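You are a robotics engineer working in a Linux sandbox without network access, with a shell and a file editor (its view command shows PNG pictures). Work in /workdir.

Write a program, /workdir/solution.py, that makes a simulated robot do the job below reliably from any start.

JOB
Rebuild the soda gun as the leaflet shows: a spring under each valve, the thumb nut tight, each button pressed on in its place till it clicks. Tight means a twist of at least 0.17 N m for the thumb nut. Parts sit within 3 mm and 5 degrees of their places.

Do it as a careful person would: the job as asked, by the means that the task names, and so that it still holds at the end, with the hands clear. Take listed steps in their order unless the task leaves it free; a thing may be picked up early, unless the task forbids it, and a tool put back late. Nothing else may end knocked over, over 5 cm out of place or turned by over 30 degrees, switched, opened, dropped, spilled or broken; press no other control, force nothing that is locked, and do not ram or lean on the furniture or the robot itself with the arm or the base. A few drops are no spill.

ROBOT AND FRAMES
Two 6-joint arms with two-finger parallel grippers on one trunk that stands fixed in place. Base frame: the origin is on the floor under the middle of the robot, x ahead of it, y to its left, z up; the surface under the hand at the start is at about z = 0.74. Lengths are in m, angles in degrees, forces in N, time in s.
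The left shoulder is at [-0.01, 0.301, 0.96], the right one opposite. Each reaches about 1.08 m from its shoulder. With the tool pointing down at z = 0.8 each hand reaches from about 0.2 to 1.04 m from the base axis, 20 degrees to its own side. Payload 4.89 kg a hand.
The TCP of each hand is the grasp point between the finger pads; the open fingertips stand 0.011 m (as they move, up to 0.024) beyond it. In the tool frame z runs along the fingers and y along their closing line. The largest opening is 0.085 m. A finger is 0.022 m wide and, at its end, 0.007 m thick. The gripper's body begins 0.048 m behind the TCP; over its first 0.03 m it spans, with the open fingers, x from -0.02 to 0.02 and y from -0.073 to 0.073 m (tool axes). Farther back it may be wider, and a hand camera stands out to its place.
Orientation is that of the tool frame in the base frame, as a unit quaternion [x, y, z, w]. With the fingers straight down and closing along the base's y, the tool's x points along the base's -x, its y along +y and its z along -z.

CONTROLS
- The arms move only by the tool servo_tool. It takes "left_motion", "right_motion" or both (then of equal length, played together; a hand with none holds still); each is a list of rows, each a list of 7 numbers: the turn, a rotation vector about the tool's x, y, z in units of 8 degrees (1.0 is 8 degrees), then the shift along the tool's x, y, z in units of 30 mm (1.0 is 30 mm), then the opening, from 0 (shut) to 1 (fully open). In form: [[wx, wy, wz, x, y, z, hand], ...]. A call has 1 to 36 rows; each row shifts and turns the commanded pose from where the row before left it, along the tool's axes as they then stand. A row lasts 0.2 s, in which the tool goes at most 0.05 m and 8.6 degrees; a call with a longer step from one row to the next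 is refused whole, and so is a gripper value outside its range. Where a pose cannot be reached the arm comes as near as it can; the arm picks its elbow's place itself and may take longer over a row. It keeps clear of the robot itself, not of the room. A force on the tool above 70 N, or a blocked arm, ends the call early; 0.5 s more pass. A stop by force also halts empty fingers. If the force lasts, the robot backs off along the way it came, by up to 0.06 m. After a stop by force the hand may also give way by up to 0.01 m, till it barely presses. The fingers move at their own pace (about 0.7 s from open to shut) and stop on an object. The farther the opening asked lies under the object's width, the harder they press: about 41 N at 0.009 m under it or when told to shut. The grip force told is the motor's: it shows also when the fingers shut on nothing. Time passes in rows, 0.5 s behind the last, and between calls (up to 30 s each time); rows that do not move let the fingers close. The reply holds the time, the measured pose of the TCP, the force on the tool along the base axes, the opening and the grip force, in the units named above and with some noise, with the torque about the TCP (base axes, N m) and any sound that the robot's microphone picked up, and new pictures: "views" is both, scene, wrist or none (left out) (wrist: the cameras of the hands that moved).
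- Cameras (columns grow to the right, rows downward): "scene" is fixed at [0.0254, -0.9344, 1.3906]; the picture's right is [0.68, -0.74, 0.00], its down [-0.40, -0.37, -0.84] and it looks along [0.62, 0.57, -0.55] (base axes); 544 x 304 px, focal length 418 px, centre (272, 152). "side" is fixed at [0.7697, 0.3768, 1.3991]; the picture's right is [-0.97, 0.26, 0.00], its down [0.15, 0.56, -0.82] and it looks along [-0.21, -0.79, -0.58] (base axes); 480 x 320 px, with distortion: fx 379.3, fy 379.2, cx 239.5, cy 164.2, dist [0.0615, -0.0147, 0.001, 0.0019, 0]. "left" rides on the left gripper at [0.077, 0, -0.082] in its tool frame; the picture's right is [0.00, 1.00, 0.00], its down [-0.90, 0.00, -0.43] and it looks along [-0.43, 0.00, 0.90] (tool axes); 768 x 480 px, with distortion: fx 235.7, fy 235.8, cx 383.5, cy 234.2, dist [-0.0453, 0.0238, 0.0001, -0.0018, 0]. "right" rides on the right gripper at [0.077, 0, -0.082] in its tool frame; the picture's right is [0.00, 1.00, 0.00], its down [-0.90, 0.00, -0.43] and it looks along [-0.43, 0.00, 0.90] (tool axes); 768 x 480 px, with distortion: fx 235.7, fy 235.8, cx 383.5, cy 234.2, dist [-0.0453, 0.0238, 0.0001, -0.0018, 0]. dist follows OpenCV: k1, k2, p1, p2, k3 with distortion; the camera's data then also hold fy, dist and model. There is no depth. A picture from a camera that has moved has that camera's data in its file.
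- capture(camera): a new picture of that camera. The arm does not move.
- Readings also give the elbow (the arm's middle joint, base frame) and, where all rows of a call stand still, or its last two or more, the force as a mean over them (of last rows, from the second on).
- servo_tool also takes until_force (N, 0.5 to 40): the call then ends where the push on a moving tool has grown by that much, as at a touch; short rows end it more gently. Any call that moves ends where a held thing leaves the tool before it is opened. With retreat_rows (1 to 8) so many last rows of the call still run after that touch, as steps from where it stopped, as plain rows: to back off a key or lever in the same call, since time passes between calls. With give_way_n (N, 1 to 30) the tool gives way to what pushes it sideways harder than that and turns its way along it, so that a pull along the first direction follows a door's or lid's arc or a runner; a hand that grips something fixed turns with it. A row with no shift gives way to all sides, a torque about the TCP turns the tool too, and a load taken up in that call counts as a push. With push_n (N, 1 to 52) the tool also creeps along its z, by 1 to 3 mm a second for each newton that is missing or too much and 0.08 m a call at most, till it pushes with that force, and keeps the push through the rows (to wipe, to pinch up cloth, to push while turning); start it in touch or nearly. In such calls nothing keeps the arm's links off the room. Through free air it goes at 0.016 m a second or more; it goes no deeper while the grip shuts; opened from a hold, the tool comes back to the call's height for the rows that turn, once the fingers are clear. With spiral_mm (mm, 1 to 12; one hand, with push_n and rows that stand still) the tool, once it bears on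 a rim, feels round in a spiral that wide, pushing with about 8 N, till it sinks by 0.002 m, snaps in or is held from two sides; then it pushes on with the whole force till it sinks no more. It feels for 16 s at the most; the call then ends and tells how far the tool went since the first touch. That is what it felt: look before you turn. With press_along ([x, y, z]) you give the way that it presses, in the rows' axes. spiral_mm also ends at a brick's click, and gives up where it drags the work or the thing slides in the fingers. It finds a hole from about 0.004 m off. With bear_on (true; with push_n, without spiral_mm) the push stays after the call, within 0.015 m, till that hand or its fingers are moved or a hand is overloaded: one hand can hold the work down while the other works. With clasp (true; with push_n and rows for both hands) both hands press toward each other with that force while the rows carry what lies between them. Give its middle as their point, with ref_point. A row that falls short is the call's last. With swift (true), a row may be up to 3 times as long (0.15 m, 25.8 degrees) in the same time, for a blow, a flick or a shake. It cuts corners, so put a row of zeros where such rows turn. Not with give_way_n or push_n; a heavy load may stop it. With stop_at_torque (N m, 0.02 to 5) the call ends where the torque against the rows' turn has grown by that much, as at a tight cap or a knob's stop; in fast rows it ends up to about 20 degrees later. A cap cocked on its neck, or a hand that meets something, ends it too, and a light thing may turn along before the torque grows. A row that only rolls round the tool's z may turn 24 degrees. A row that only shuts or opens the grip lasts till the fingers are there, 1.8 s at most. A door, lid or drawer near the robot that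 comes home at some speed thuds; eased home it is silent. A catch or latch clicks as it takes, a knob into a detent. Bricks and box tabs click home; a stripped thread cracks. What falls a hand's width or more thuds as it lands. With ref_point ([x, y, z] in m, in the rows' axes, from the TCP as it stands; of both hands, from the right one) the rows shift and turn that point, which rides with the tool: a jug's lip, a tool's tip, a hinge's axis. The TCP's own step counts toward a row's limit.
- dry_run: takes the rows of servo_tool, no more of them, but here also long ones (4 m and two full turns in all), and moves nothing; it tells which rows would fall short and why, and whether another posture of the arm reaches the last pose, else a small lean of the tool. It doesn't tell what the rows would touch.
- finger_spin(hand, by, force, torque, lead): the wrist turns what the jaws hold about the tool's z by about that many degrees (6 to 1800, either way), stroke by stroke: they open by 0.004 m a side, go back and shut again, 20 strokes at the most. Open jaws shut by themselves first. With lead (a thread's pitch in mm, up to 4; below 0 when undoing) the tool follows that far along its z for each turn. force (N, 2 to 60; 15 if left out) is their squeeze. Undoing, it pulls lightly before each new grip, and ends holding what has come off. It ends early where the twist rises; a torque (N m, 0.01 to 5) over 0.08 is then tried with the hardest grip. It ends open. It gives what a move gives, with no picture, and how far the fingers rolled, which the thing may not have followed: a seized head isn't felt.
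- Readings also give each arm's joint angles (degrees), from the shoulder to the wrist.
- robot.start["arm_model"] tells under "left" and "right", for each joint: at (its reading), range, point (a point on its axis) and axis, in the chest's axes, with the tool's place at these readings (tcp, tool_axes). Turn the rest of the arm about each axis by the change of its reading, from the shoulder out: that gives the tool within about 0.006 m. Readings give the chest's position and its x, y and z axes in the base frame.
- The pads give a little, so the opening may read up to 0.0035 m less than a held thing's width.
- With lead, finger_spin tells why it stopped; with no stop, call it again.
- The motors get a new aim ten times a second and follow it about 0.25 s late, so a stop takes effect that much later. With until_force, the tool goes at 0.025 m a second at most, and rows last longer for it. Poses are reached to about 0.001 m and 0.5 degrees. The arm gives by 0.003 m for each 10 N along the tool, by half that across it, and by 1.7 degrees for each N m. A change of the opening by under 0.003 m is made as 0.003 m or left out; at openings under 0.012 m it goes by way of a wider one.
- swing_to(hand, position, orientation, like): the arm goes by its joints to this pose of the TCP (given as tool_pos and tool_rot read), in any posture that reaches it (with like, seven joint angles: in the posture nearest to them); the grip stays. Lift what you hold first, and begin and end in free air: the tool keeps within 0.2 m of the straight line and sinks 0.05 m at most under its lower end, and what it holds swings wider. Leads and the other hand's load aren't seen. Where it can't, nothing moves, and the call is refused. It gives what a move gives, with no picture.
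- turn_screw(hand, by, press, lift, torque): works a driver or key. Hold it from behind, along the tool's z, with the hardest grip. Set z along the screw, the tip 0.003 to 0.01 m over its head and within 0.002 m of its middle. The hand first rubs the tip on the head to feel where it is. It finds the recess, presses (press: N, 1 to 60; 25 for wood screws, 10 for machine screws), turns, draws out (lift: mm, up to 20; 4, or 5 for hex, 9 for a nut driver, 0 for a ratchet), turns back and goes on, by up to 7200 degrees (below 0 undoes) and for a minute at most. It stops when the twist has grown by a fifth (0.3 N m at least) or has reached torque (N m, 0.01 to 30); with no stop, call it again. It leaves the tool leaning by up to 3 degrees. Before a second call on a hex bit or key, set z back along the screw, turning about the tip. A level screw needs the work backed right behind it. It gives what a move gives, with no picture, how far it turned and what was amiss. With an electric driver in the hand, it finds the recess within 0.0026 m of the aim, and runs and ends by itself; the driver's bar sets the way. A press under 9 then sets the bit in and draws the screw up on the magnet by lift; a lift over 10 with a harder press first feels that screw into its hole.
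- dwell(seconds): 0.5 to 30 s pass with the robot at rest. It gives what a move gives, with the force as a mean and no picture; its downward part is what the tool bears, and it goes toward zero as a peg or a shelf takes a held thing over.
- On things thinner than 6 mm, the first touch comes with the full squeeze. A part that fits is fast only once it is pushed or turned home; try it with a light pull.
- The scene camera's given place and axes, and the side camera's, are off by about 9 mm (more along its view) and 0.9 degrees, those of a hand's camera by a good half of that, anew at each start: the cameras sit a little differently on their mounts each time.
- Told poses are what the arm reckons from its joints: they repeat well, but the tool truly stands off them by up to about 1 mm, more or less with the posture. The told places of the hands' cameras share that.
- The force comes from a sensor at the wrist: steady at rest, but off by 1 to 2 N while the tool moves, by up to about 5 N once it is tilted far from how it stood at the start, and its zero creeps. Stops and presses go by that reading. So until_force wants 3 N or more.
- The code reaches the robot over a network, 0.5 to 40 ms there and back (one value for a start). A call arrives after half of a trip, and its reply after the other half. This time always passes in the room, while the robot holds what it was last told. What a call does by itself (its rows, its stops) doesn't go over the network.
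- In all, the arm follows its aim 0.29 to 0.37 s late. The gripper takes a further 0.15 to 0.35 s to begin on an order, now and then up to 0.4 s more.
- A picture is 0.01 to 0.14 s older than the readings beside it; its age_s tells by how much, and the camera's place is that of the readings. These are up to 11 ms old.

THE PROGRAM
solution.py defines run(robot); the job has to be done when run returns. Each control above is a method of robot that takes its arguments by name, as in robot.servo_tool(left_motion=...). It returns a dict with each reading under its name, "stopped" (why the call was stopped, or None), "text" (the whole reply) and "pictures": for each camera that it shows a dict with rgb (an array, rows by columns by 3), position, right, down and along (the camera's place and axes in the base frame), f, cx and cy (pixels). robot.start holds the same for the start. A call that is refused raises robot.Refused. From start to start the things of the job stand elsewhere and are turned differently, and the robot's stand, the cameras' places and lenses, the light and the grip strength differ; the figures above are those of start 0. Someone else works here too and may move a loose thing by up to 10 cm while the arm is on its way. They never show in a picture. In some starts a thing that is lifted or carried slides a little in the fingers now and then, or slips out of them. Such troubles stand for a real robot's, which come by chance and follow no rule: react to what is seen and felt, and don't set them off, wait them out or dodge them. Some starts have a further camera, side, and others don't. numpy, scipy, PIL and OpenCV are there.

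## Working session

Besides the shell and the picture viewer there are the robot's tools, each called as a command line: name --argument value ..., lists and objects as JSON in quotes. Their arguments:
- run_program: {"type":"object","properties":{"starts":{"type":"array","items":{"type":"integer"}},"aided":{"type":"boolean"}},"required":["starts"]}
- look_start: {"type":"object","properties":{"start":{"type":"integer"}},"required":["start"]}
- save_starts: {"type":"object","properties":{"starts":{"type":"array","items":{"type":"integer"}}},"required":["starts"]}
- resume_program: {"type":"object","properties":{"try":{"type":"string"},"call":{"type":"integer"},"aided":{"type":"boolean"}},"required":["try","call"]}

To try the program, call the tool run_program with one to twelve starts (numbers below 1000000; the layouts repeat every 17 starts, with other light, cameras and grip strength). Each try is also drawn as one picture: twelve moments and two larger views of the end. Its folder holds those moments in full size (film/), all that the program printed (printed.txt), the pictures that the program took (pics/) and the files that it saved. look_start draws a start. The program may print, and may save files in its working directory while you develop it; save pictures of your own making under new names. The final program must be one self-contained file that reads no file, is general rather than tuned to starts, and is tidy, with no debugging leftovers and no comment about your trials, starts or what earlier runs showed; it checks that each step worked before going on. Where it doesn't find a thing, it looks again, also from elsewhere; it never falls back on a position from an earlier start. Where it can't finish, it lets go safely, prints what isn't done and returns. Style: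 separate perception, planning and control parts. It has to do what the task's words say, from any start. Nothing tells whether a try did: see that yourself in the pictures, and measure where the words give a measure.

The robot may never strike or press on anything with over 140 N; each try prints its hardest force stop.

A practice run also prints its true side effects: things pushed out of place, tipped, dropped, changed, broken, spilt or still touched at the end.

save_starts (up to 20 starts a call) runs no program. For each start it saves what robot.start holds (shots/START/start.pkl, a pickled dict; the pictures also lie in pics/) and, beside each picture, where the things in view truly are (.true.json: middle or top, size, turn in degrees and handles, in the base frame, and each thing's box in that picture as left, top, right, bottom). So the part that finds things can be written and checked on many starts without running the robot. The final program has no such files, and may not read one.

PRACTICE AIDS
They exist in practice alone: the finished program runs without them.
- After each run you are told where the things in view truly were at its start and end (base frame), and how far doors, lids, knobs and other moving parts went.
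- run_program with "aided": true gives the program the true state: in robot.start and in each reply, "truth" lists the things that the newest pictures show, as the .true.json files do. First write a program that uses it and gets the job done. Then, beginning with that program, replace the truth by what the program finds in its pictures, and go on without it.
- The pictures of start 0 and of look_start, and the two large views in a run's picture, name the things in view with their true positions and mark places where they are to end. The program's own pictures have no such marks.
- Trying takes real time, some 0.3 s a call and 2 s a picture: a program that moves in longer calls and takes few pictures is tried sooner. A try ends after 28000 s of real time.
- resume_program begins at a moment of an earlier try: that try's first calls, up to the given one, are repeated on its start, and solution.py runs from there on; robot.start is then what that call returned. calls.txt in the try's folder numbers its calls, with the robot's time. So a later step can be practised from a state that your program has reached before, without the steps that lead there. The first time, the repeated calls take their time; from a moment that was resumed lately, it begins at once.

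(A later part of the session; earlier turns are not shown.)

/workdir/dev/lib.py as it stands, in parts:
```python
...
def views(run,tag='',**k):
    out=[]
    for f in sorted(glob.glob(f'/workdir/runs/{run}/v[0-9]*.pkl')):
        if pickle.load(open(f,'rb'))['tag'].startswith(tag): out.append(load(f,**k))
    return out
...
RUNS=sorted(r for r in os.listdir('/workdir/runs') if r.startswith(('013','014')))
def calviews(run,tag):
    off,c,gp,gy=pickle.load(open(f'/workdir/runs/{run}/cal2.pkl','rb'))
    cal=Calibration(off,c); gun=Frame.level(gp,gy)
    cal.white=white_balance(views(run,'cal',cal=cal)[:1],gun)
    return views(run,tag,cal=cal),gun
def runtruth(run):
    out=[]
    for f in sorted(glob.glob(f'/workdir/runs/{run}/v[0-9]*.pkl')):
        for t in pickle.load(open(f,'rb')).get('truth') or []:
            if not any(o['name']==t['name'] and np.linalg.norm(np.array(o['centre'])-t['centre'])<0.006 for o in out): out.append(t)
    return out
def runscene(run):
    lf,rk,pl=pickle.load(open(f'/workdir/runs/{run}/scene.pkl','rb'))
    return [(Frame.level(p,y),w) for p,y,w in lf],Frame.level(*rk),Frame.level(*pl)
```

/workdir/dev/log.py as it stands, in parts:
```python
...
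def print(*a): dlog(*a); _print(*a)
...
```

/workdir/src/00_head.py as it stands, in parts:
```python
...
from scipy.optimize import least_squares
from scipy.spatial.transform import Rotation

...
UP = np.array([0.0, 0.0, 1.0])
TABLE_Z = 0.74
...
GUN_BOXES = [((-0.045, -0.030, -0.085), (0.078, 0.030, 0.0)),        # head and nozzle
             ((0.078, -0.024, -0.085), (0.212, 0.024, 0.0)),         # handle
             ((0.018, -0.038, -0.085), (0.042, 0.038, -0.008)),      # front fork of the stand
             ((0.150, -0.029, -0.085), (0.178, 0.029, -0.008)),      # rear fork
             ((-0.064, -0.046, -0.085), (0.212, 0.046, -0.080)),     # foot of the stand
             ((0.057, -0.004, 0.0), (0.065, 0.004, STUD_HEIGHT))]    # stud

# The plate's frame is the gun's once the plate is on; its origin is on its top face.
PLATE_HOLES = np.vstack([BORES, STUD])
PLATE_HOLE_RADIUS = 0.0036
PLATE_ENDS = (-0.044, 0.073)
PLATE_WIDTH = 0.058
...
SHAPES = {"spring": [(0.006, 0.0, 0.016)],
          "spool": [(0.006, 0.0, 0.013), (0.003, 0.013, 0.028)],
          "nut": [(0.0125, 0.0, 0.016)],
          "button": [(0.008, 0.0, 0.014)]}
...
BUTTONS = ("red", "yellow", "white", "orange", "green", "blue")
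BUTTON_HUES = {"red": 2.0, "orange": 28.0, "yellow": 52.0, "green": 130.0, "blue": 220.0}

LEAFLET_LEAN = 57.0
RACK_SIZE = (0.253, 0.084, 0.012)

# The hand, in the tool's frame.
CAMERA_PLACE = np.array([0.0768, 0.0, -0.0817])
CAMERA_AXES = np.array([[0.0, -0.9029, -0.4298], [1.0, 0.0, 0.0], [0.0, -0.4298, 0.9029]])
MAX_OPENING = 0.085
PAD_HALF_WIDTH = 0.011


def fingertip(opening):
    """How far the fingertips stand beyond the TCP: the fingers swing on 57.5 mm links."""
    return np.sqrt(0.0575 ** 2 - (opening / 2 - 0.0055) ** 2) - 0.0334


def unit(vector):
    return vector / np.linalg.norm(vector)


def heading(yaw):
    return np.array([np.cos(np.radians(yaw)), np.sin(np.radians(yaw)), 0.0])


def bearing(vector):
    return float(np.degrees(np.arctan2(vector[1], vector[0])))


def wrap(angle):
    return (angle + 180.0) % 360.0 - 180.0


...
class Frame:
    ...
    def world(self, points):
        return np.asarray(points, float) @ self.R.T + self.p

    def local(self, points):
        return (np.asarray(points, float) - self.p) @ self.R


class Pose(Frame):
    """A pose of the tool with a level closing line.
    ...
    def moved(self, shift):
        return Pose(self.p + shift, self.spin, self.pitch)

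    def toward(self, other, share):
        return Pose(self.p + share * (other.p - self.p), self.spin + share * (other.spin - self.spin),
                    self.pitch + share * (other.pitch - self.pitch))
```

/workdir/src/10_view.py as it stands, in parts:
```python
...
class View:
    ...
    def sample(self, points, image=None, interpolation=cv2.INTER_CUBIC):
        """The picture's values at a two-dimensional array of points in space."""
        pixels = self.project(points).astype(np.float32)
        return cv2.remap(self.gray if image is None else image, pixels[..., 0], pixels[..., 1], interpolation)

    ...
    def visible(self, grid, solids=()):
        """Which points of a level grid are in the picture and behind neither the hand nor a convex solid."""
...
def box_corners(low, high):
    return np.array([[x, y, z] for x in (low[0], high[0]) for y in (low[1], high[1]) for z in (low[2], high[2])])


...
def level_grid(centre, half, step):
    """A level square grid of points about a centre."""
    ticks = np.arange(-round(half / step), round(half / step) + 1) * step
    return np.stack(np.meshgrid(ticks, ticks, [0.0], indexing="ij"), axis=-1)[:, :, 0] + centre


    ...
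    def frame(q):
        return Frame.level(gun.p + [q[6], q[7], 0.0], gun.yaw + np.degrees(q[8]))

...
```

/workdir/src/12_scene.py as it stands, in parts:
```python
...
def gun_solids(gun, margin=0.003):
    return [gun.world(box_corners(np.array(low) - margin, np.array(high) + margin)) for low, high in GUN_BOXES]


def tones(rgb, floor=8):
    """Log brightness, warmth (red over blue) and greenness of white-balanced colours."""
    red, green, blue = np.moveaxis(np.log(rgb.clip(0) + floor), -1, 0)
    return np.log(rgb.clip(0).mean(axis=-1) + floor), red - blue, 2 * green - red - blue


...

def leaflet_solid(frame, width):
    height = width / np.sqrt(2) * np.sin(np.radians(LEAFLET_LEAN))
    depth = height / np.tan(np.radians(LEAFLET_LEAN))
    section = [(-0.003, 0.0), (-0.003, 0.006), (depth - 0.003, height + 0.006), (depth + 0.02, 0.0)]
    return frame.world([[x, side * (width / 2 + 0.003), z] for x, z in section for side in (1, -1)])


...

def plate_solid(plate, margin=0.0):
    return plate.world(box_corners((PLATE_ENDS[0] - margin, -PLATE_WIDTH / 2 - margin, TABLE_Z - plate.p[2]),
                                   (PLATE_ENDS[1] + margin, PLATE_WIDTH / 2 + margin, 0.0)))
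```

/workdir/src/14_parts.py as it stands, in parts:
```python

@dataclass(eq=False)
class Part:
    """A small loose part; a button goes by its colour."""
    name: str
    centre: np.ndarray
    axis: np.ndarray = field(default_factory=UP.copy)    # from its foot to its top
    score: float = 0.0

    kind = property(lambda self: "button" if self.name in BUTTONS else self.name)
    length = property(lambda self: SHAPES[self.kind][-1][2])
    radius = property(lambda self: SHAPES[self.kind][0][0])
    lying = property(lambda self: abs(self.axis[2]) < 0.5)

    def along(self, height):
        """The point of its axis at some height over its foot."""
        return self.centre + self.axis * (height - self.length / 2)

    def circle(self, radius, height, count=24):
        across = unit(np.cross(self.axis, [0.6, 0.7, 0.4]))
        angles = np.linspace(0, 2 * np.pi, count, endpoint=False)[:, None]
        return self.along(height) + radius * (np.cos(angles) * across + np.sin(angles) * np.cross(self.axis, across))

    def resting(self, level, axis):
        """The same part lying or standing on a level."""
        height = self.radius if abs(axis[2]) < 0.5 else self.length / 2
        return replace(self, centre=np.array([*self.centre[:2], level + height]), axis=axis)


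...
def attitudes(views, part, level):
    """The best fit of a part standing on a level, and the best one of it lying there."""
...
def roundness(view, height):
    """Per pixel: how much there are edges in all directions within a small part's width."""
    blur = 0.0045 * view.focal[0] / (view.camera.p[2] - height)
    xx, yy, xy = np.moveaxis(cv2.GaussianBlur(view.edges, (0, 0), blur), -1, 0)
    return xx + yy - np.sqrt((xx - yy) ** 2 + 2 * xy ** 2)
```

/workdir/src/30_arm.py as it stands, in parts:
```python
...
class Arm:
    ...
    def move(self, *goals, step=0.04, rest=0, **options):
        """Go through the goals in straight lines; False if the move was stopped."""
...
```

View /tmp/a.png

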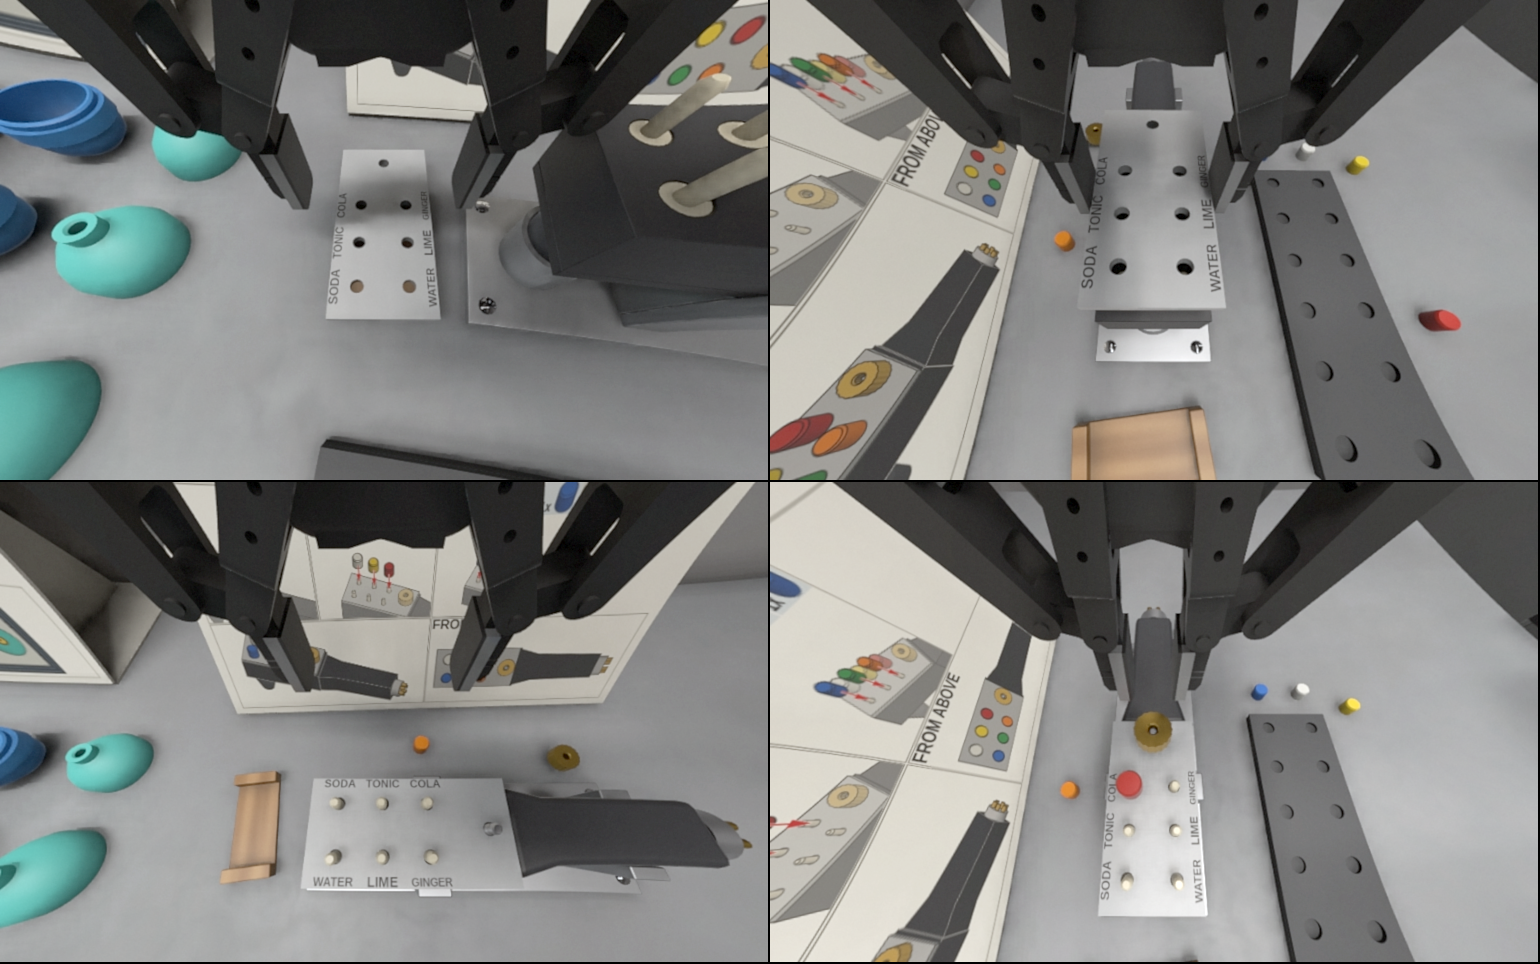

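```bash
cd /workdir && cat >> src/14_parts.py <<'EOF'


def fuse(views, grid, solids, measure):
    """A measure per pixel as a map on a level grid, in which near views count most; and where it is known."""
    total, weights = np.zeros((2, *grid.shape[:2]))
    for view in views:
        weight = view.visible(grid, solids) / np.linalg.norm(grid - view.camera.p, axis=-1) ** 6
        total += weight * view.sample(grid, measure(view))
        weights += weight
    return total / np.maximum(weights, 1e-9), weights > 0


def names_by_colour(view, point):
    """The parts that have the colour seen about a point."""
    grid = level_grid(point, 0.009, 0.001)
    colours = view.sample(grid, view.rgb)[np.linalg.norm(grid - point, axis=-1) < 0.009].clip(1)
    vividness = np.ptp(np.log(colours + 20), axis=1)
    colour = colours[vividness >= np.percentile(vividness, 80)].mean(axis=0)
    hue, saturation, _ = cv2.cvtColor(np.float32([[colour / 255]]), cv2.COLOR_RGB2HSV)[0, 0]
    warm = 17 < hue < 65
    if saturation > (0.33 if warm else 0.2):
        name = min(BUTTON_HUES, key=lambda name: abs(wrap(hue - BUTTON_HUES[name])))
        if abs(wrap(hue - BUTTON_HUES[name])) > 22:
            return []
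        return [name, "nut"] if warm else [name]
    return ["spool", "white"] if warm and saturation > 0.135 else ["spring", "white"]


def identify(views, point, level):
    """The part that best explains what some pictures show about a point, or None."""
    fits = [attitudes(views, Part(name, point), level) for name in names_by_colour(views[0], point)]
    fits = [lying if lying.score > standing.score + LYING_MARGIN else standing for standing, lying in fits]
    return max(fits, key=lambda fit: fit.score - 0.04 * (fit.name == "white"), default=None)


def glints(view, point):
    """Whether something about a point is much brighter than its surroundings."""
    grid = level_grid(point, 0.016, 0.0005)
    gray, inside = view.sample(grid), np.linalg.norm(grid - point, axis=-1) < 0.008
    return np.percentile(gray[inside], 97) > 1.3 * np.median(gray[~inside]) + 5


def spot_parts(views, scene, grid):
    """The small parts on a level grid, and which of its points could be seen."""
    solids = scene.solids()
    response, seen = fuse(views, grid, solids, lambda view: roundness(view, grid[0, 0, 2]))
    peaks = (response == ndi.maximum_filter(response, 9)) & (response > 0.22)
    parts = []
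    for point in grid[1:-1, 1:-1][peaks[1:-1, 1:-1]]:
        near = sorted((view for view in views if view.visible(level_grid(point, 0.004, 0.004), solids).all()),
                      key=lambda view: np.linalg.norm(view.camera.p - point))[:3]
        level = scene.level(point)
        if not near or scene.in_clutter(point):
            continue
        if level > TABLE_Z and "spring" in names_by_colour(near[0], point) and not glints(near[0], point):
            continue
        part = identify(near, point, level)
        if part and scene.level(part.centre) != level:
            part = identify(near, part.centre, scene.level(part.centre))
        if part and part.kind == "spring" and scene.at_corner(part.centre):
            part.score -= 0.1
        if part and part.doubt < 0.1:
            parts.append(part)
    parts.sort(key=lambda part: part.doubt)
    return [part for k, part in enumerate(parts)
            if all(np.linalg.norm(part.centre - other.centre) > 0.011 for other in parts[:k])], seen


def find_clutter(views, scene, grid):
    """Points on top of the things that are too big for parts and are not known otherwise."""
    solids = scene.solids(0.008) + [scene.gun.world(box_corners(*GUN_FOOT) * 1.1)]
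    if scene.rack:
        solids.append(scene.rack.world(box_corners(*RACK_BOX) * 1.15))
    edges, _ = fuse(views, grid, solids, lambda view: view.edges[..., 0] + view.edges[..., 1])
    colour, _ = fuse(views, grid, solids, lambda view: np.hypot(*tones(view.rgb)[1:]))
    labels, _ = ndi.label((edges > 0.5) | (colour > 0.4))
    spans = [max(rows.stop - rows.start, columns.stop - columns.start) for rows, columns in ndi.find_objects(labels)]
    bulky = ndi.binary_opening(colour > 0.4, np.ones((15, 15)))
    long_ones = np.isin(labels, 1 + np.flatnonzero(np.array(spans) > 55))
    heights = np.where(ndi.binary_dilation(bulky, iterations=4) & (labels > 0), 0.045,
                       np.where(long_ones, np.where(colour > 0.4, 0.035, 0.014), 0.0))
    points = np.dstack([grid[..., :2], TABLE_Z + heights])[::2, ::2]
    return points[heights[::2, ::2] > 0]
EOF
python3 - <<'EOF'
s=open('/workdir/src/14_parts.py').read()
s=s.replace('''    lying = property(lambda self: abs(self.axis[2]) < 0.5)
''','''    lying = property(lambda self: abs(self.axis[2]) < 0.5)
    upright = property(lambda self: self.axis[2] > 0.5)
    doubt = property(lambda self: GOOD_SCORE.get(self.name, GOOD_SCORE[self.kind]) - self.score)
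''')
s=s.replace('''

@dataclass(eq=False)
class Part:''','''

GOOD_SCORE = {"spring": 0.5, "spool": 0.6, "nut": 0.77, "button": 0.77, "white": 0.66}
LYING_MARGIN = 0.04


@dataclass(eq=False)
class Part:''',1)
open('/workdir/src/14_parts.py','w').write(s)
s=open('/workdir/src/00_head.py').read()
s=s.replace('''             ((-0.064, -0.046, -0.085), (0.212, 0.046, -0.080)),     # foot of the stand
''','')
s=s.replace('''STUD_HEIGHT))]    # stud
''','''STUD_HEIGHT))]    # stud
GUN_FOOT = ((-0.064, -0.044, -0.085), (0.212, 0.044, -0.080))
GUN_FITTINGS = ((-0.034, -0.022, 0.0), (0.074, 0.022, 0.022))
''')
s=s.replace('RACK_SIZE = (0.253, 0.084, 0.012)\n','''
# The rack's frame: origin amid its top face, x along it.
RACK_SIZE = (0.253, 0.084, 0.012)
RACK_BOX = (-np.array(RACK_SIZE) * [0.5, 0.5, 1], np.array(RACK_SIZE) * [0.5, 0.5, 0])
DIMPLES = np.array([[0.044 * (k - 2.5), y, -0.004] for k in range(6) for y in (-0.024, 0.024)])
''')
s=s.replace('{"red": 2.0, "orange": 28.0, "yellow": 52.0, "green": 130.0, "blue": 220.0}','{"red": 2.0, "orange": 25.0, "yellow": 48.0, "green": 129.0, "blue": 220.0}')
s=s.replace('''PAD_HALF_WIDTH = 0.011
''','''PAD_HALF_WIDTH = 0.011

# The right arm, in the base frame.
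SHOULDER = np.array([0.06, -0.42, 0.96])
UPPER_ARM, FOREARM = 0.425, 0.392
WRIST_SIDE, WRIST_LINK, WRIST_LENGTH = 0.134, 0.0997, 0.242
''')
open('/workdir/src/00_head.py','w').write(s)
s=open('/workdir/src/12_scene.py').read()
s=s.replace('''def plate_solid(plate, margin=0.0):
    return plate.world(box_corners((PLATE_ENDS[0] - margin, -PLATE_WIDTH / 2 - margin, TABLE_Z - plate.p[2]),
                                   (PLATE_ENDS[1] + margin, PLATE_WIDTH / 2 + margin, 0.0)))
''','''def plate_box(depth, margin=0.0):
    return ((PLATE_ENDS[0] - margin, -PLATE_WIDTH / 2 - margin, -depth),
            (PLATE_ENDS[1] + margin, PLATE_WIDTH / 2 + margin, 0.0))
''')
s=s.replace('''def leaflet_solid(frame, width):
    height = width / np.sqrt(2) * np.sin(np.radians(LEAFLET_LEAN))
    depth = height / np.tan(np.radians(LEAFLET_LEAN))
    section = [(-0.003, 0.0), (-0.003, 0.006), (depth - 0.003, height + 0.006), (depth + 0.02, 0.0)]
    return frame.world([[x, side * (width / 2 + 0.003), z] for x, z in section for side in (1, -1)])
''','''def leaflet_solid(frame, width, margin=0.003):
    """The corners of a leaflet on its stand, in pairs from side to side."""
    height = width / np.sqrt(2) * np.sin(np.radians(LEAFLET_LEAN))
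    depth = height / np.tan(np.radians(LEAFLET_LEAN))
    section = [(-margin, 0.0), (-margin, 0.006), (depth - margin, height + 0.006), (depth + 0.02, 0.0)]
    return frame.world([[x, side * (width / 2 + margin), z] for x, z in section for side in (1, -1)])
''')
open('/workdir/src/12_scene.py','w').write(s)
EOF
cat > src/20_plan.py <<'EOF'


# ======================================================================
# Planning
# ======================================================================
def patch_points(origin, first, second, step):
    """Points on the parallelogram that two vectors span."""
    a, b = (np.linspace(0, 1, int(np.linalg.norm(side) / step) + 2) for side in (first, second))
    return (origin + a[:, None, None] * first + b[None, :, None] * second).reshape(-1, 3)


def box_points(low, high, step=0.004):
    """Points on the top and the sides of a box."""
    low = np.array(low, float)
    x, y, z = np.diag(np.array(high) - low)
    faces = [(low + z, x, y), (low, x, z), (low + y, x, z), (low, y, z), (low + x, y, z)]
    return np.vstack([patch_points(*face, step) for face in faces])


@dataclass
class Scene:
    """What is known of the bench."""
    gun: Frame
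    leaflets: list = field(default_factory=list)
    rack: Frame = None
    rest: Frame = None      # the block on which the plate lay, in the plate's frame
    plate: Frame = None     # while it is loose
    clutter: np.ndarray = field(default_factory=lambda: np.zeros((0, 3)))
    parts: list = field(default_factory=list)

    def flat_things(self, margin):
        """(frame, box) of the loose plate and of its rest."""
        things = []
        if self.plate:
            things.append((self.plate, plate_box(self.plate.p[2] - TABLE_Z, margin)))
        if self.rest:
            things.append((self.rest, plate_box(self.rest.p[2] - TABLE_Z, margin - 0.005)))
        return things

    def solids(self, margin=0.003):
        """The corners of the convex things that block the sight."""
        return (gun_solids(self.gun, margin) + [self.gun.world(box_corners(*GUN_FITTINGS))]
                + [leaflet_solid(*leaflet, margin) for leaflet in self.leaflets]
                + [frame.world(box_corners(*box)) for frame, box in self.flat_things(margin)])

    def level(self, point):
        """The height of what a part at this place rests on."""
        if self.rack:
            place = self.rack.local(point)[:2]
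            if np.all(np.abs(place) < RACK_BOX[1][:2]):
                in_dimple = np.linalg.norm(DIMPLES[:, :2] - place, axis=1).min() < 0.004
                return self.rack.p[2] + in_dimple * DIMPLES[0, 2]
        place = self.gun.local(point)[:2]
        if np.all(place > GUN_FOOT[0][:2]) and np.all(place < GUN_FOOT[1][:2]):
            return self.gun.p[2] + GUN_FOOT[1][2]
        return TABLE_Z

    def at_corner(self, point):
        """Whether a place is at a corner of the rack or at a screwed corner of the stand."""
        corners = [self.gun.world(box_corners(*(np.array(GUN_FOOT) + [[0.006], [-0.006]])))]
        corners += [self.rack.world(box_corners(*RACK_BOX))] if self.rack else []
        return np.linalg.norm((np.vstack(corners) - point)[:, :2], axis=1).min() < 0.012

    def in_clutter(self, point):
        tall = self.clutter[self.clutter[:, 2] > TABLE_Z + 0.04]
        return bool(np.any(np.linalg.norm((tall - point)[:, :2], axis=1) < 0.004))

    def obstacles(self, without=None):
        """Points on all things but one."""
        clouds = [self.gun.world(box_points(*box)) for box in GUN_BOXES + [GUN_FOOT, GUN_FITTINGS]]
        clouds += [frame.world(box_points(*box)) for frame, box in self.flat_things(0.0)
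                   if without is None or without is not self.plate]
        if self.rack:
            clouds.append(self.rack.world(box_points(*RACK_BOX)))
        for leaflet in self.leaflets:
            corners = leaflet_solid(*leaflet, 0.001)
            clouds.append(patch_points(corners[2], corners[3] - corners[2], corners[4] - corners[2], 0.007))
            for foot, top, back in corners[2:].reshape(3, 2, 3).swapaxes(0, 1):
                clouds += [np.linspace(foot + share * (back - foot), top, 30) for share in np.linspace(0, 1, 20)]
        clutter = self.clutter
        for part in self.parts:
            if part.doubt < 0:
                clutter = clutter[(np.linalg.norm((clutter - part.centre)[:, :2], axis=1) > part.radius + 0.009)
                                  | (clutter[:, 2] > TABLE_Z + 0.04)]
                clouds += [part.circle(radius, height, 12) for radius, low, high in SHAPES[part.kind]
                           for height in (low, (low + high) / 2, high) if part is not without]
        return np.vstack(clouds + [clutter])


def arm_posture(pose):
    """The arm's joints from the wrist's end to the elbow, or None if the pose is out of its reach."""
    wrist = pose.p - WRIST_LENGTH * pose.R[:, 2]
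    span = wrist - SHOULDER
    distance = np.linalg.norm(span[:2])
    if distance < 0.26:
        return None
    turn = bearing(span) - np.degrees(np.arcsin(WRIST_SIDE / distance))
    side = heading(turn + 90)
    link = unit(np.cross(pose.R[:, 2], side))
    roll = np.degrees(np.arctan2(np.cross(pose.R[:, 0], link) @ pose.R[:, 2], -pose.R[:, 0] @ link))
    knuckle = wrist - WRIST_LINK * link
    end = knuckle - WRIST_SIDE * side
    stretch = np.linalg.norm(end - SHOULDER)
    if not 0.22 < stretch < UPPER_ARM + FOREARM - 0.006 or abs(roll) > 168 or abs(turn - pose.spin - roll) > 120:
        return None
    along = (UPPER_ARM ** 2 - FOREARM ** 2 + stretch ** 2) / (2 * stretch)
    line = (end - SHOULDER) / stretch
    elbow = SHOULDER + along * line + np.sqrt(UPPER_ARM ** 2 - along ** 2) * np.cross(line, side)
    return np.array([wrist, knuckle, end, elbow])


def hand_boxes(opening):
    """Boxes that enclose the hand and its camera, in the tool's frame."""
    inner, tip = opening / 2, fingertip(opening)
    boxes = [((-0.011, inner, tip - 0.007), (0.011, inner + 0.008, tip)),
             ((-0.011, inner, tip - 0.042), (0.011, inner + 0.0135, tip - 0.007)),
             ((-0.014, inner - 0.002, tip - 0.060), (0.014, inner + 0.036, tip - 0.042)),
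             ((-0.019, 0.0, -0.060), (0.019, 0.7 * inner + 0.050, tip - 0.058)),
             ((-0.020, 0.0, -0.100), (0.020, 0.28 * inner + 0.066, -0.055))]
    boxes += [((a[0], -b[1], a[2]), (b[0], -a[1], b[2])) for a, b in boxes]
    boxes += [((-0.038, -0.038, -0.21), (0.038, 0.038, -0.095)),
              ((-0.057, -0.019, -0.13), (-0.028, 0.019, -0.081)),
              ((0.030, -0.017, -0.126), (0.104, 0.017, -0.082))]
    return np.array(boxes)


def box_distance(points, boxes):
    """The least distance from some points to some boxes; negative inside."""
    if not len(points):
        return np.inf
    gaps = np.maximum(boxes[:, 0] - points[:, None], points[:, None] - boxes[:, 1])
    return float(np.min(np.linalg.norm(gaps.clip(0), axis=-1) + gaps.max(axis=-1).clip(max=0)))


def segment_distance(points, start, end):
    if not len(points):
        return np.inf
    share = ((points - start) @ (end - start) / np.sum((end - start) ** 2)).clip(0, 1)
    return float(np.linalg.norm(points - start - share[:, None] * (end - start), axis=1).min())


def clearance(pose, boxes, obstacles):
    """How far hand and wrist stay from the obstacles, up to 0.02; minus infinity out of reach."""
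    joints = arm_posture(pose)
    if joints is None:
        return -np.inf
    points = pose.local(obstacles)
    low, high = boxes[:, 0].min(axis=0) - 0.02, boxes[:, 1].max(axis=0) + 0.02
    gap = box_distance(points[np.all((points > low) & (points < high), axis=1)], boxes)
    high_ones = obstacles[obstacles[:, 2] > joints[:, 2].min() - 0.08]
    return min(0.02, gap, *(segment_distance(high_ones, a, b) - 0.055 for a, b in zip(joints, joints[1:])))


def between(start, end, step, turn_step):
    """Evenly spaced poses after `start` up to `end`."""
    count = max(np.linalg.norm(end.p - start.p) / step,
                np.hypot(end.pitch - start.pitch, end.spin - start.spin) / turn_step)
    count = int(np.ceil(count - 1e-6))
    return [start.toward(end, (k + 1) / count) for k in range(count)]


def plan_route(start, goal, boxes, obstacles, hub):
    """Waypoints from one free pose to another, as low and direct as the obstacles allow."""
    def lifted(pose, z, like=None):
        like = like or pose
        return Pose([*pose.p[:2], max(z, pose.p[2])], like.spin, like.pitch)

    def routes():
        if np.linalg.norm(goal.p - start.p) < 0.1:
            yield [goal]
        for z in (TABLE_Z + 0.095, TABLE_Z + 0.125, TABLE_Z + 0.155, TABLE_Z + 0.19):
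            up, over = lifted(start, z), lifted(goal, z)
            yield [up, over, goal]
            yield [up, lifted(start, z, goal), over, goal]
            yield [up, lifted(goal, z, start), over, goal]
        for z in (TABLE_Z + 0.12, TABLE_Z + 0.16, TABLE_Z + 0.2):
            out, back = (lifted(pose.moved(-pose.R[:, 2] * 0.05), z) for pose in (start, goal))
            middle = Pose([*hub[:2], z])
            yield [out, lifted(middle, z, start), lifted(middle, z, goal), back, goal]

    wanted = min(0.012, *(clearance(pose, boxes, obstacles) - 0.001 for pose in (start, goal)))
    best = (-np.inf, None)
    for route in routes():
        least = np.inf
        for pose in (pose for a, b in zip([start] + route, route) for pose in between(a, b, 0.015, 8)):
            least = min(least, clearance(pose, boxes, obstacles))
            if least <= best[0]:
                break
        if least >= wanted and least > -np.inf:
            return route
        best = max(best, (least, route), key=lambda entry: entry[0])
    return best[1] if best[0] > min(0.002, wanted - 0.002) else None


def camera_pose(place, spin, pitch):
    """The pose of the tool that puts the camera at a place."""
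    return Pose(place - Pose(np.zeros(3), spin, pitch).world(CAMERA_PLACE), spin, pitch)


def plan_look(target, opening, obstacles, spin, heights=(0.135, 0.16, 0.19, 0.23)):
    """A free pose from which the camera sees a point from as near and as steeply above as it can, or None."""
    boxes = hand_boxes(opening)
    others = obstacles[np.linalg.norm(obstacles - target, axis=1) > 0.02]
    options = [(height + 0.8 * back + 0.0005 * abs(pitch) + 0.00012 * abs(turn - spin), height, back, turn, pitch)
               for height in heights for back in (0.0, 0.03, 0.07, 0.12, 0.18) for pitch in (0, 20, -20, -40)
               for turn in (spin, *range(-150, 181, 30))]
    for _, height, back, turn, pitch in sorted(options):
        camera = target + UP * height - heading(turn) * back
        pose = camera_pose(camera, turn, pitch)
        sight = unit(pose.local(target) - CAMERA_PLACE)
        if (pose.p[2] > TABLE_Z + 0.065 and sight @ CAMERA_AXES[:, 2] > 0.82 and arm_posture(pose) is not None
                and box_distance(CAMERA_PLACE + np.outer(np.arange(0.03, 0.15, 0.005), sight), boxes[:10]) > 0.01
                and segment_distance(others, target, camera) > 0.011
                and clearance(pose, boxes, obstacles) > 0.012):
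            return pose
    return None


def within_reach(pose):
    """The pose, drawn toward the shoulder as far as needed to reach it; None if that doesn't help."""
    inward = unit((SHOULDER - pose.p) * [1, 1, 0])
    poses = (pose.moved(inward * shift) for shift in np.arange(0, 0.3, 0.01))
    return next((pose for pose in poses if arm_posture(pose.moved(-inward * 0.01)) is not None), None)


@dataclass
class Grasp:
    """A way to hold a part: `turn` is the change of pitch with which to set it down again."""
    pose: Pose
    width: float
    turn: float = 0.0

    opening = property(lambda self: self.width + 0.012)
    hover = property(lambda self: self.pose.moved(UP * 0.012 - self.pose.R[:, 2] * 0.028))


GRIP_HEIGHT = {"spring": 0.007, "spool": 0.017, "nut": 0.005, "button": 0.007}
PAD_GAP = 0.0015    # between a fingertip and the surface under it


def pad_pose(point, inset, width, spin, pitch):
    """The pose in which the fingertips' edges pass a point at `inset` from their lower corners."""
    tool = Pose(np.zeros(3), spin, pitch)
    upward = tool.R[:, 0] * np.sign(tool.R[2, 0] + 1e-9)
    return Pose(point + upward * (PAD_HALF_WIDTH - inset) - tool.R[:, 2] * fingertip(width), spin, pitch)


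def plain_grasp(part, spin, pitch, turn=0.0):
    """A grasp across a standing part, or on a lying one from above."""
    inset = PAD_HALF_WIDTH * (1 - 0.6 * min(1.0, abs(pitch) / 45))
    rise = inset * np.sin(np.radians(abs(pitch))) + PAD_GAP
    if part.lying:
        lengthwise = abs(heading(spin) @ part.axis) < 0.5
        point = part.along(SHAPES[part.kind][0][2] / 2) + UP * (rise - part.radius)
        width = part.length if lengthwise else 2 * part.radius
    else:
        point = part.centre + UP * (max(GRIP_HEIGHT[part.kind], rise + 0.001) - part.length / 2)
        width = 2 * SHAPES[part.kind][-1][0]
    return Grasp(pad_pose(point, inset, width, spin, pitch), width, turn)


def raising_grasp(part, spin, pitch):
    """A slanting grasp on the top end of a lying part; a quarter turn of the hand then stands it up."""
    slant = np.radians(abs(pitch))
    inset = (part.radius - PAD_GAP) / np.sin(slant)
    height = 0.0205 if part.kind == "spool" else (2 * PAD_HALF_WIDTH - inset) * np.cos(slant) - 0.001
    width = 2 * SHAPES[part.kind][-1][0]
    return Grasp(pad_pose(part.along(height), inset, width, spin, pitch), width, -90.0 * np.sign(pitch))


def grasp_choices(part):
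    """Lists of grasps, the most useful kind first: ready to fit, ready to turn, only to move."""
    spins = np.arange(-170, 200, 10.0)
    leaning = (12, -12, 25, -25, 38, -38, 50)
    if part.upright:
        yield [plain_grasp(part, spin, 0) for spin in spins]
        yield [plain_grasp(part, spin, pitch) for spin in spins for pitch in leaning]
    elif part.lying:
        yaw = bearing(part.axis)
        ends = [part, replace(part, axis=-part.axis)] if part.kind in ("spring", "nut") else [part]
        yield [raising_grasp(end, bearing(end.axis * pitch) + lap, pitch)
               for end in ends for pitch in (50, -40) for lap in (0, 360)]
        yield [plain_grasp(part, yaw + turn, pitch) for turn in range(-360, 361, 180) for pitch in (0, *leaning)]
        if part.kind != "spool":
            yield [plain_grasp(part, yaw + turn, pitch) for turn in range(-270, 451, 180) for pitch in (0, *leaning)]
    else:
        yield [plain_grasp(part, spin, pitch, -90.0 * np.sign(pitch)) for spin in spins for pitch in (50, -40)]
        yield [plain_grasp(part, spin, pitch) for spin in spins for pitch in (0, *leaning)]


def grasp_clearance(grasp, obstacles):
    boxes = hand_boxes(grasp.opening)
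    least = np.inf
    for share in (0.0, 1.0, 0.5):
        least = min(least, clearance(grasp.pose.toward(grasp.hover, share), boxes, obstacles))
        if least < 0:
            break
    return least


def best_grasp(grasps, obstacles, spin):
    """(clearance, grasp): a clear one that leans little and is near a spin."""
    def cost(grasp):
        return 5e-5 * abs(grasp.pose.pitch) + 8e-6 * abs(grasp.pose.spin - spin)

    best = (-np.inf, -np.inf, None)
    for grasp in sorted(grasps, key=cost):
        if best[0] >= 0.01 - cost(grasp):
            break
        gap = grasp_clearance(grasp, obstacles)
        best = max(best, (min(gap, 0.01) - cost(grasp), gap, grasp), key=lambda entry: entry[0])
    return best[1:]


def plan_grasp(part, obstacles, spin):
    """The most useful grasp that is clear of other things, or None."""
    tight = []
    for grasps in grasp_choices(part):
        gap, grasp = best_grasp(grasps, obstacles, spin)
        if gap > 0.0035:
            return grasp
        tight.append((gap, grasp))
    gap, grasp = max(tight, key=lambda entry: entry[0])
    return grasp if gap > 0.0005 else None


def plan_set_down(held, grasp, scene):
    """Where to set a held part (given in the tool's frame) down in the open: (grasp there, part there), or None."""
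    obstacles = scene.obstacles()
    grid = level_grid([scene.gun.p[0] - 0.14, scene.gun.p[1] - 0.12, TABLE_Z + 0.01], 0.3, 0.02).reshape(-1, 3)
    distance = np.linalg.norm((grid - SHOULDER)[:, :2], axis=1)
    grid = grid[(distance > 0.42) & (distance < 0.72) & (grid[:, 0] > 0.42) & (grid[:, 0] < scene.gun.p[0])]
    room = cKDTree(obstacles).query(grid)[0].clip(0, 0.09) - 0.04 * np.linalg.norm(grid - scene.gun.p, axis=1)
    pitch = grasp.pose.pitch + grasp.turn
    for spot in grid[np.argsort(-room)[:12]]:
        options = []
        for spin in np.arange(-170, 200, 15.0):
            tool = Pose(np.zeros(3), spin, pitch)
            part = replace(held, centre=spot, axis=tool.R @ held.axis)
            tool = tool.moved(part.resting(TABLE_Z, part.axis).centre - tool.world(held.centre))
            lowest = tool.world(box_corners(*hand_boxes(grasp.width)[0]))[:, 2].min()
            options.append(Grasp(tool.moved(UP * max(0.0, TABLE_Z + 0.0005 - lowest)), grasp.width))
        gap, best = best_grasp(options, obstacles, grasp.pose.spin)
        if gap > 0.008:
            part = replace(held, centre=spot, axis=best.pose.R @ held.axis)
            return best, part.resting(TABLE_Z, part.axis)
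    return None
EOF
sed -i 's/^from scipy.spatial.transform import Rotation/from scipy.spatial import cKDTree\nfrom scipy.spatial.transform import Rotation/' src/00_head.py
cat >> dev/lib.py <<'EOF'
NAME={'valve spring':'spring','valve spool':'spool','thumb nut':'nut'}
def tname(t): return NAME.get(t['name'],t['name'].split()[0])
EOF
cat > dev/t15.py <<'EOF'
exec(open('/workdir/dev/lib.py').read())
import time
from collections import Counter
for run in ([RUNS[int(a)] for a in sys.argv[1:]] or RUNS):
    sv,gun=calviews(run,'survey'); lf,rack,pl=runscene(run)
    sc=Scene(gun,lf,rack,pl,pl)
    t0=time.time()
    grid=level_grid([gun.p[0]-0.06,gun.p[1]-0.05,TABLE_Z+0.007],0.44,0.002)
    sc.clutter=find_clutter(sv,sc,grid); t1=time.time()
    sc.parts,seen=spot_parts(sv,sc,grid); t2=time.time()
    pickle.dump((sc.clutter,[(p.name,p.centre,p.axis,p.score) for p in sc.parts]),open(f'/workdir/runs/{run}/parts.pkl','wb'))
    c=Counter(p.name for p in sc.parts if p.doubt<0)
    print(run,{k:v for k,v in c.items() if v!=(6 if k.startswith('sp') else 1)},len(c),'doubtful',Counter(p.name for p in sc.parts if p.doubt>=0),'t %.1f %.1f'%(t1-t0,t2-t1))
    tr=[t for t in runtruth(run) if 'plate' not in t['name']]
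    for t in tr:
        p=min(sc.parts,key=lambda p:np.linalg.norm(p.centre-t['centre'])); e=np.linalg.norm(p.centre-t['centre'])
        if e>0.004 or p.name!=tname(t) or p.doubt>0 or p.upright!=(t['tilt']<45): print('    ',tname(t),t['centre'],t['tilt'],'->',p.name,round(e*1000,1),p.axis.round(1),round(p.score,2))
    for p in sc.parts:
        if p.doubt<0 and min(np.linalg.norm(p.centre-t['centre']) for t in tr)>0.008 and (p.name not in('red','orange','green','blue') or not p.upright): print('     extra',p.name,gun.local(p.centre).round(3),p.axis.round(1),round(p.score,2))
EOF
python3 dev/t15.py
```

```text
013_start1020 {'spring': 7} 9 doubtful Counter({'yellow': 3, 'spring': 2, 'white': 1}) t 1.3 23.6
     extra spring [-0.1    0.351 -0.079] [0.2 1.  0. ] 0.5
013_start1021 {'spring': 7} 9 doubtful Counter({'yellow': 2, 'white': 1, 'spring': 1}) t 1.2 22.3
     extra spring [ 0.119 -0.117 -0.079] [1.  0.1 0. ] 0.53
013_start1022 {} 9 doubtful Counter({'yellow': 2, 'white': 2, 'spring': 1}) t 1.2 17.4
     spring [0.932, -0.071, 0.748] 0 -> spring 6.9 [-0.9  0.3  0. ] 0.67
013_start1023 {'spring': 5} 9 doubtful Counter({'spring': 2, 'white': 2, 'yellow': 2}) t 1.2 17.8
     spring [0.788, -0.344, 0.748] 0 -> spring 2.0 [0. 0. 1.] 0.49
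013_start1024 {'spring': 7} 9 doubtful Counter({'yellow': 1, 'white': 1}) t 1.2 22.8
     extra spring [-0.253 -0.189 -0.077] [0. 0. 1.] 0.51
013_start1025 {} 9 doubtful Counter({'spring': 2, 'yellow': 2, 'white': 2}) t 1.2 24.4
014_start1026 {} 9 doubtful Counter({'white': 3, 'yellow': 1, 'spring': 1}) t 1.5 24.2
     spring [0.738, -0.237, 0.756] 0 -> spring 4.0 [0. 0. 1.] 0.61
014_start1027 {'spring': 4} 9 doubtful Counter({'spring': 4, 'yellow': 2, 'white': 2}) t 1.4 20.7
     spring [0.929, -0.28, 0.748] 0 -> spring 3.2 [0. 0. 1.] 0.49
     spring [0.909, -0.237, 0.748] 0 -> spring 2.2 [0. 0. 1.] 0.49
014_start1028 {} 9 doubtful Counter({'yellow': 2, 'white': 2, 'spring': 1}) t 1.3 22.3
014_start1029 {} 9 doubtful Counter({'yellow': 2, 'white': 2, 'spring': 1}) t 1.3 19.7
014_start1030 {} 9 doubtful Counter({'yellow': 3, 'white': 2, 'spring': 1}) t 1.3 18.1
014_start1031 {} 9 doubtful Counter({'yellow': 2, 'white': 2}) t 1.3 24.6
014_start1032 {} 9 doubtful Counter({'white': 2, 'yellow': 1, 'spring': 1}) t 1.4 22.2
014_start1033 {} 9 doubtful Counter({'white': 3, 'yellow': 2, 'spring': 1}) t 1.3 19.9
014_start1034 {'spring': 8} 9 doubtful Counter({'yellow': 2, 'white': 1}) t 1.5 24.9
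     extra spring [-0.254 -0.189 -0.077] [0. 0. 1.] 0.54
     extra spring [-0.128  0.332 -0.079] [0.2 1.  0. ] 0.51
014_start1035 {'spring': 7} 9 doubtful Counter({'spring': 3, 'yellow': 2, 'white': 1}) t 1.3 26.3
     extra spring [-0.254 -0.189 -0.077] [0. 0. 1.] 0.5
014_start1036 {'spring': 8} 9 doubtful Counter({'yellow': 1, 'spring': 1, 'white': 1}) t 1.3 24.7
     extra spring [-0.247 -0.192 -0.079] [1.  0.1 0. ] 0.55
     extra spring [-0.292  0.247 -0.079] [-0.7  0.7  0. ] 0.52
```

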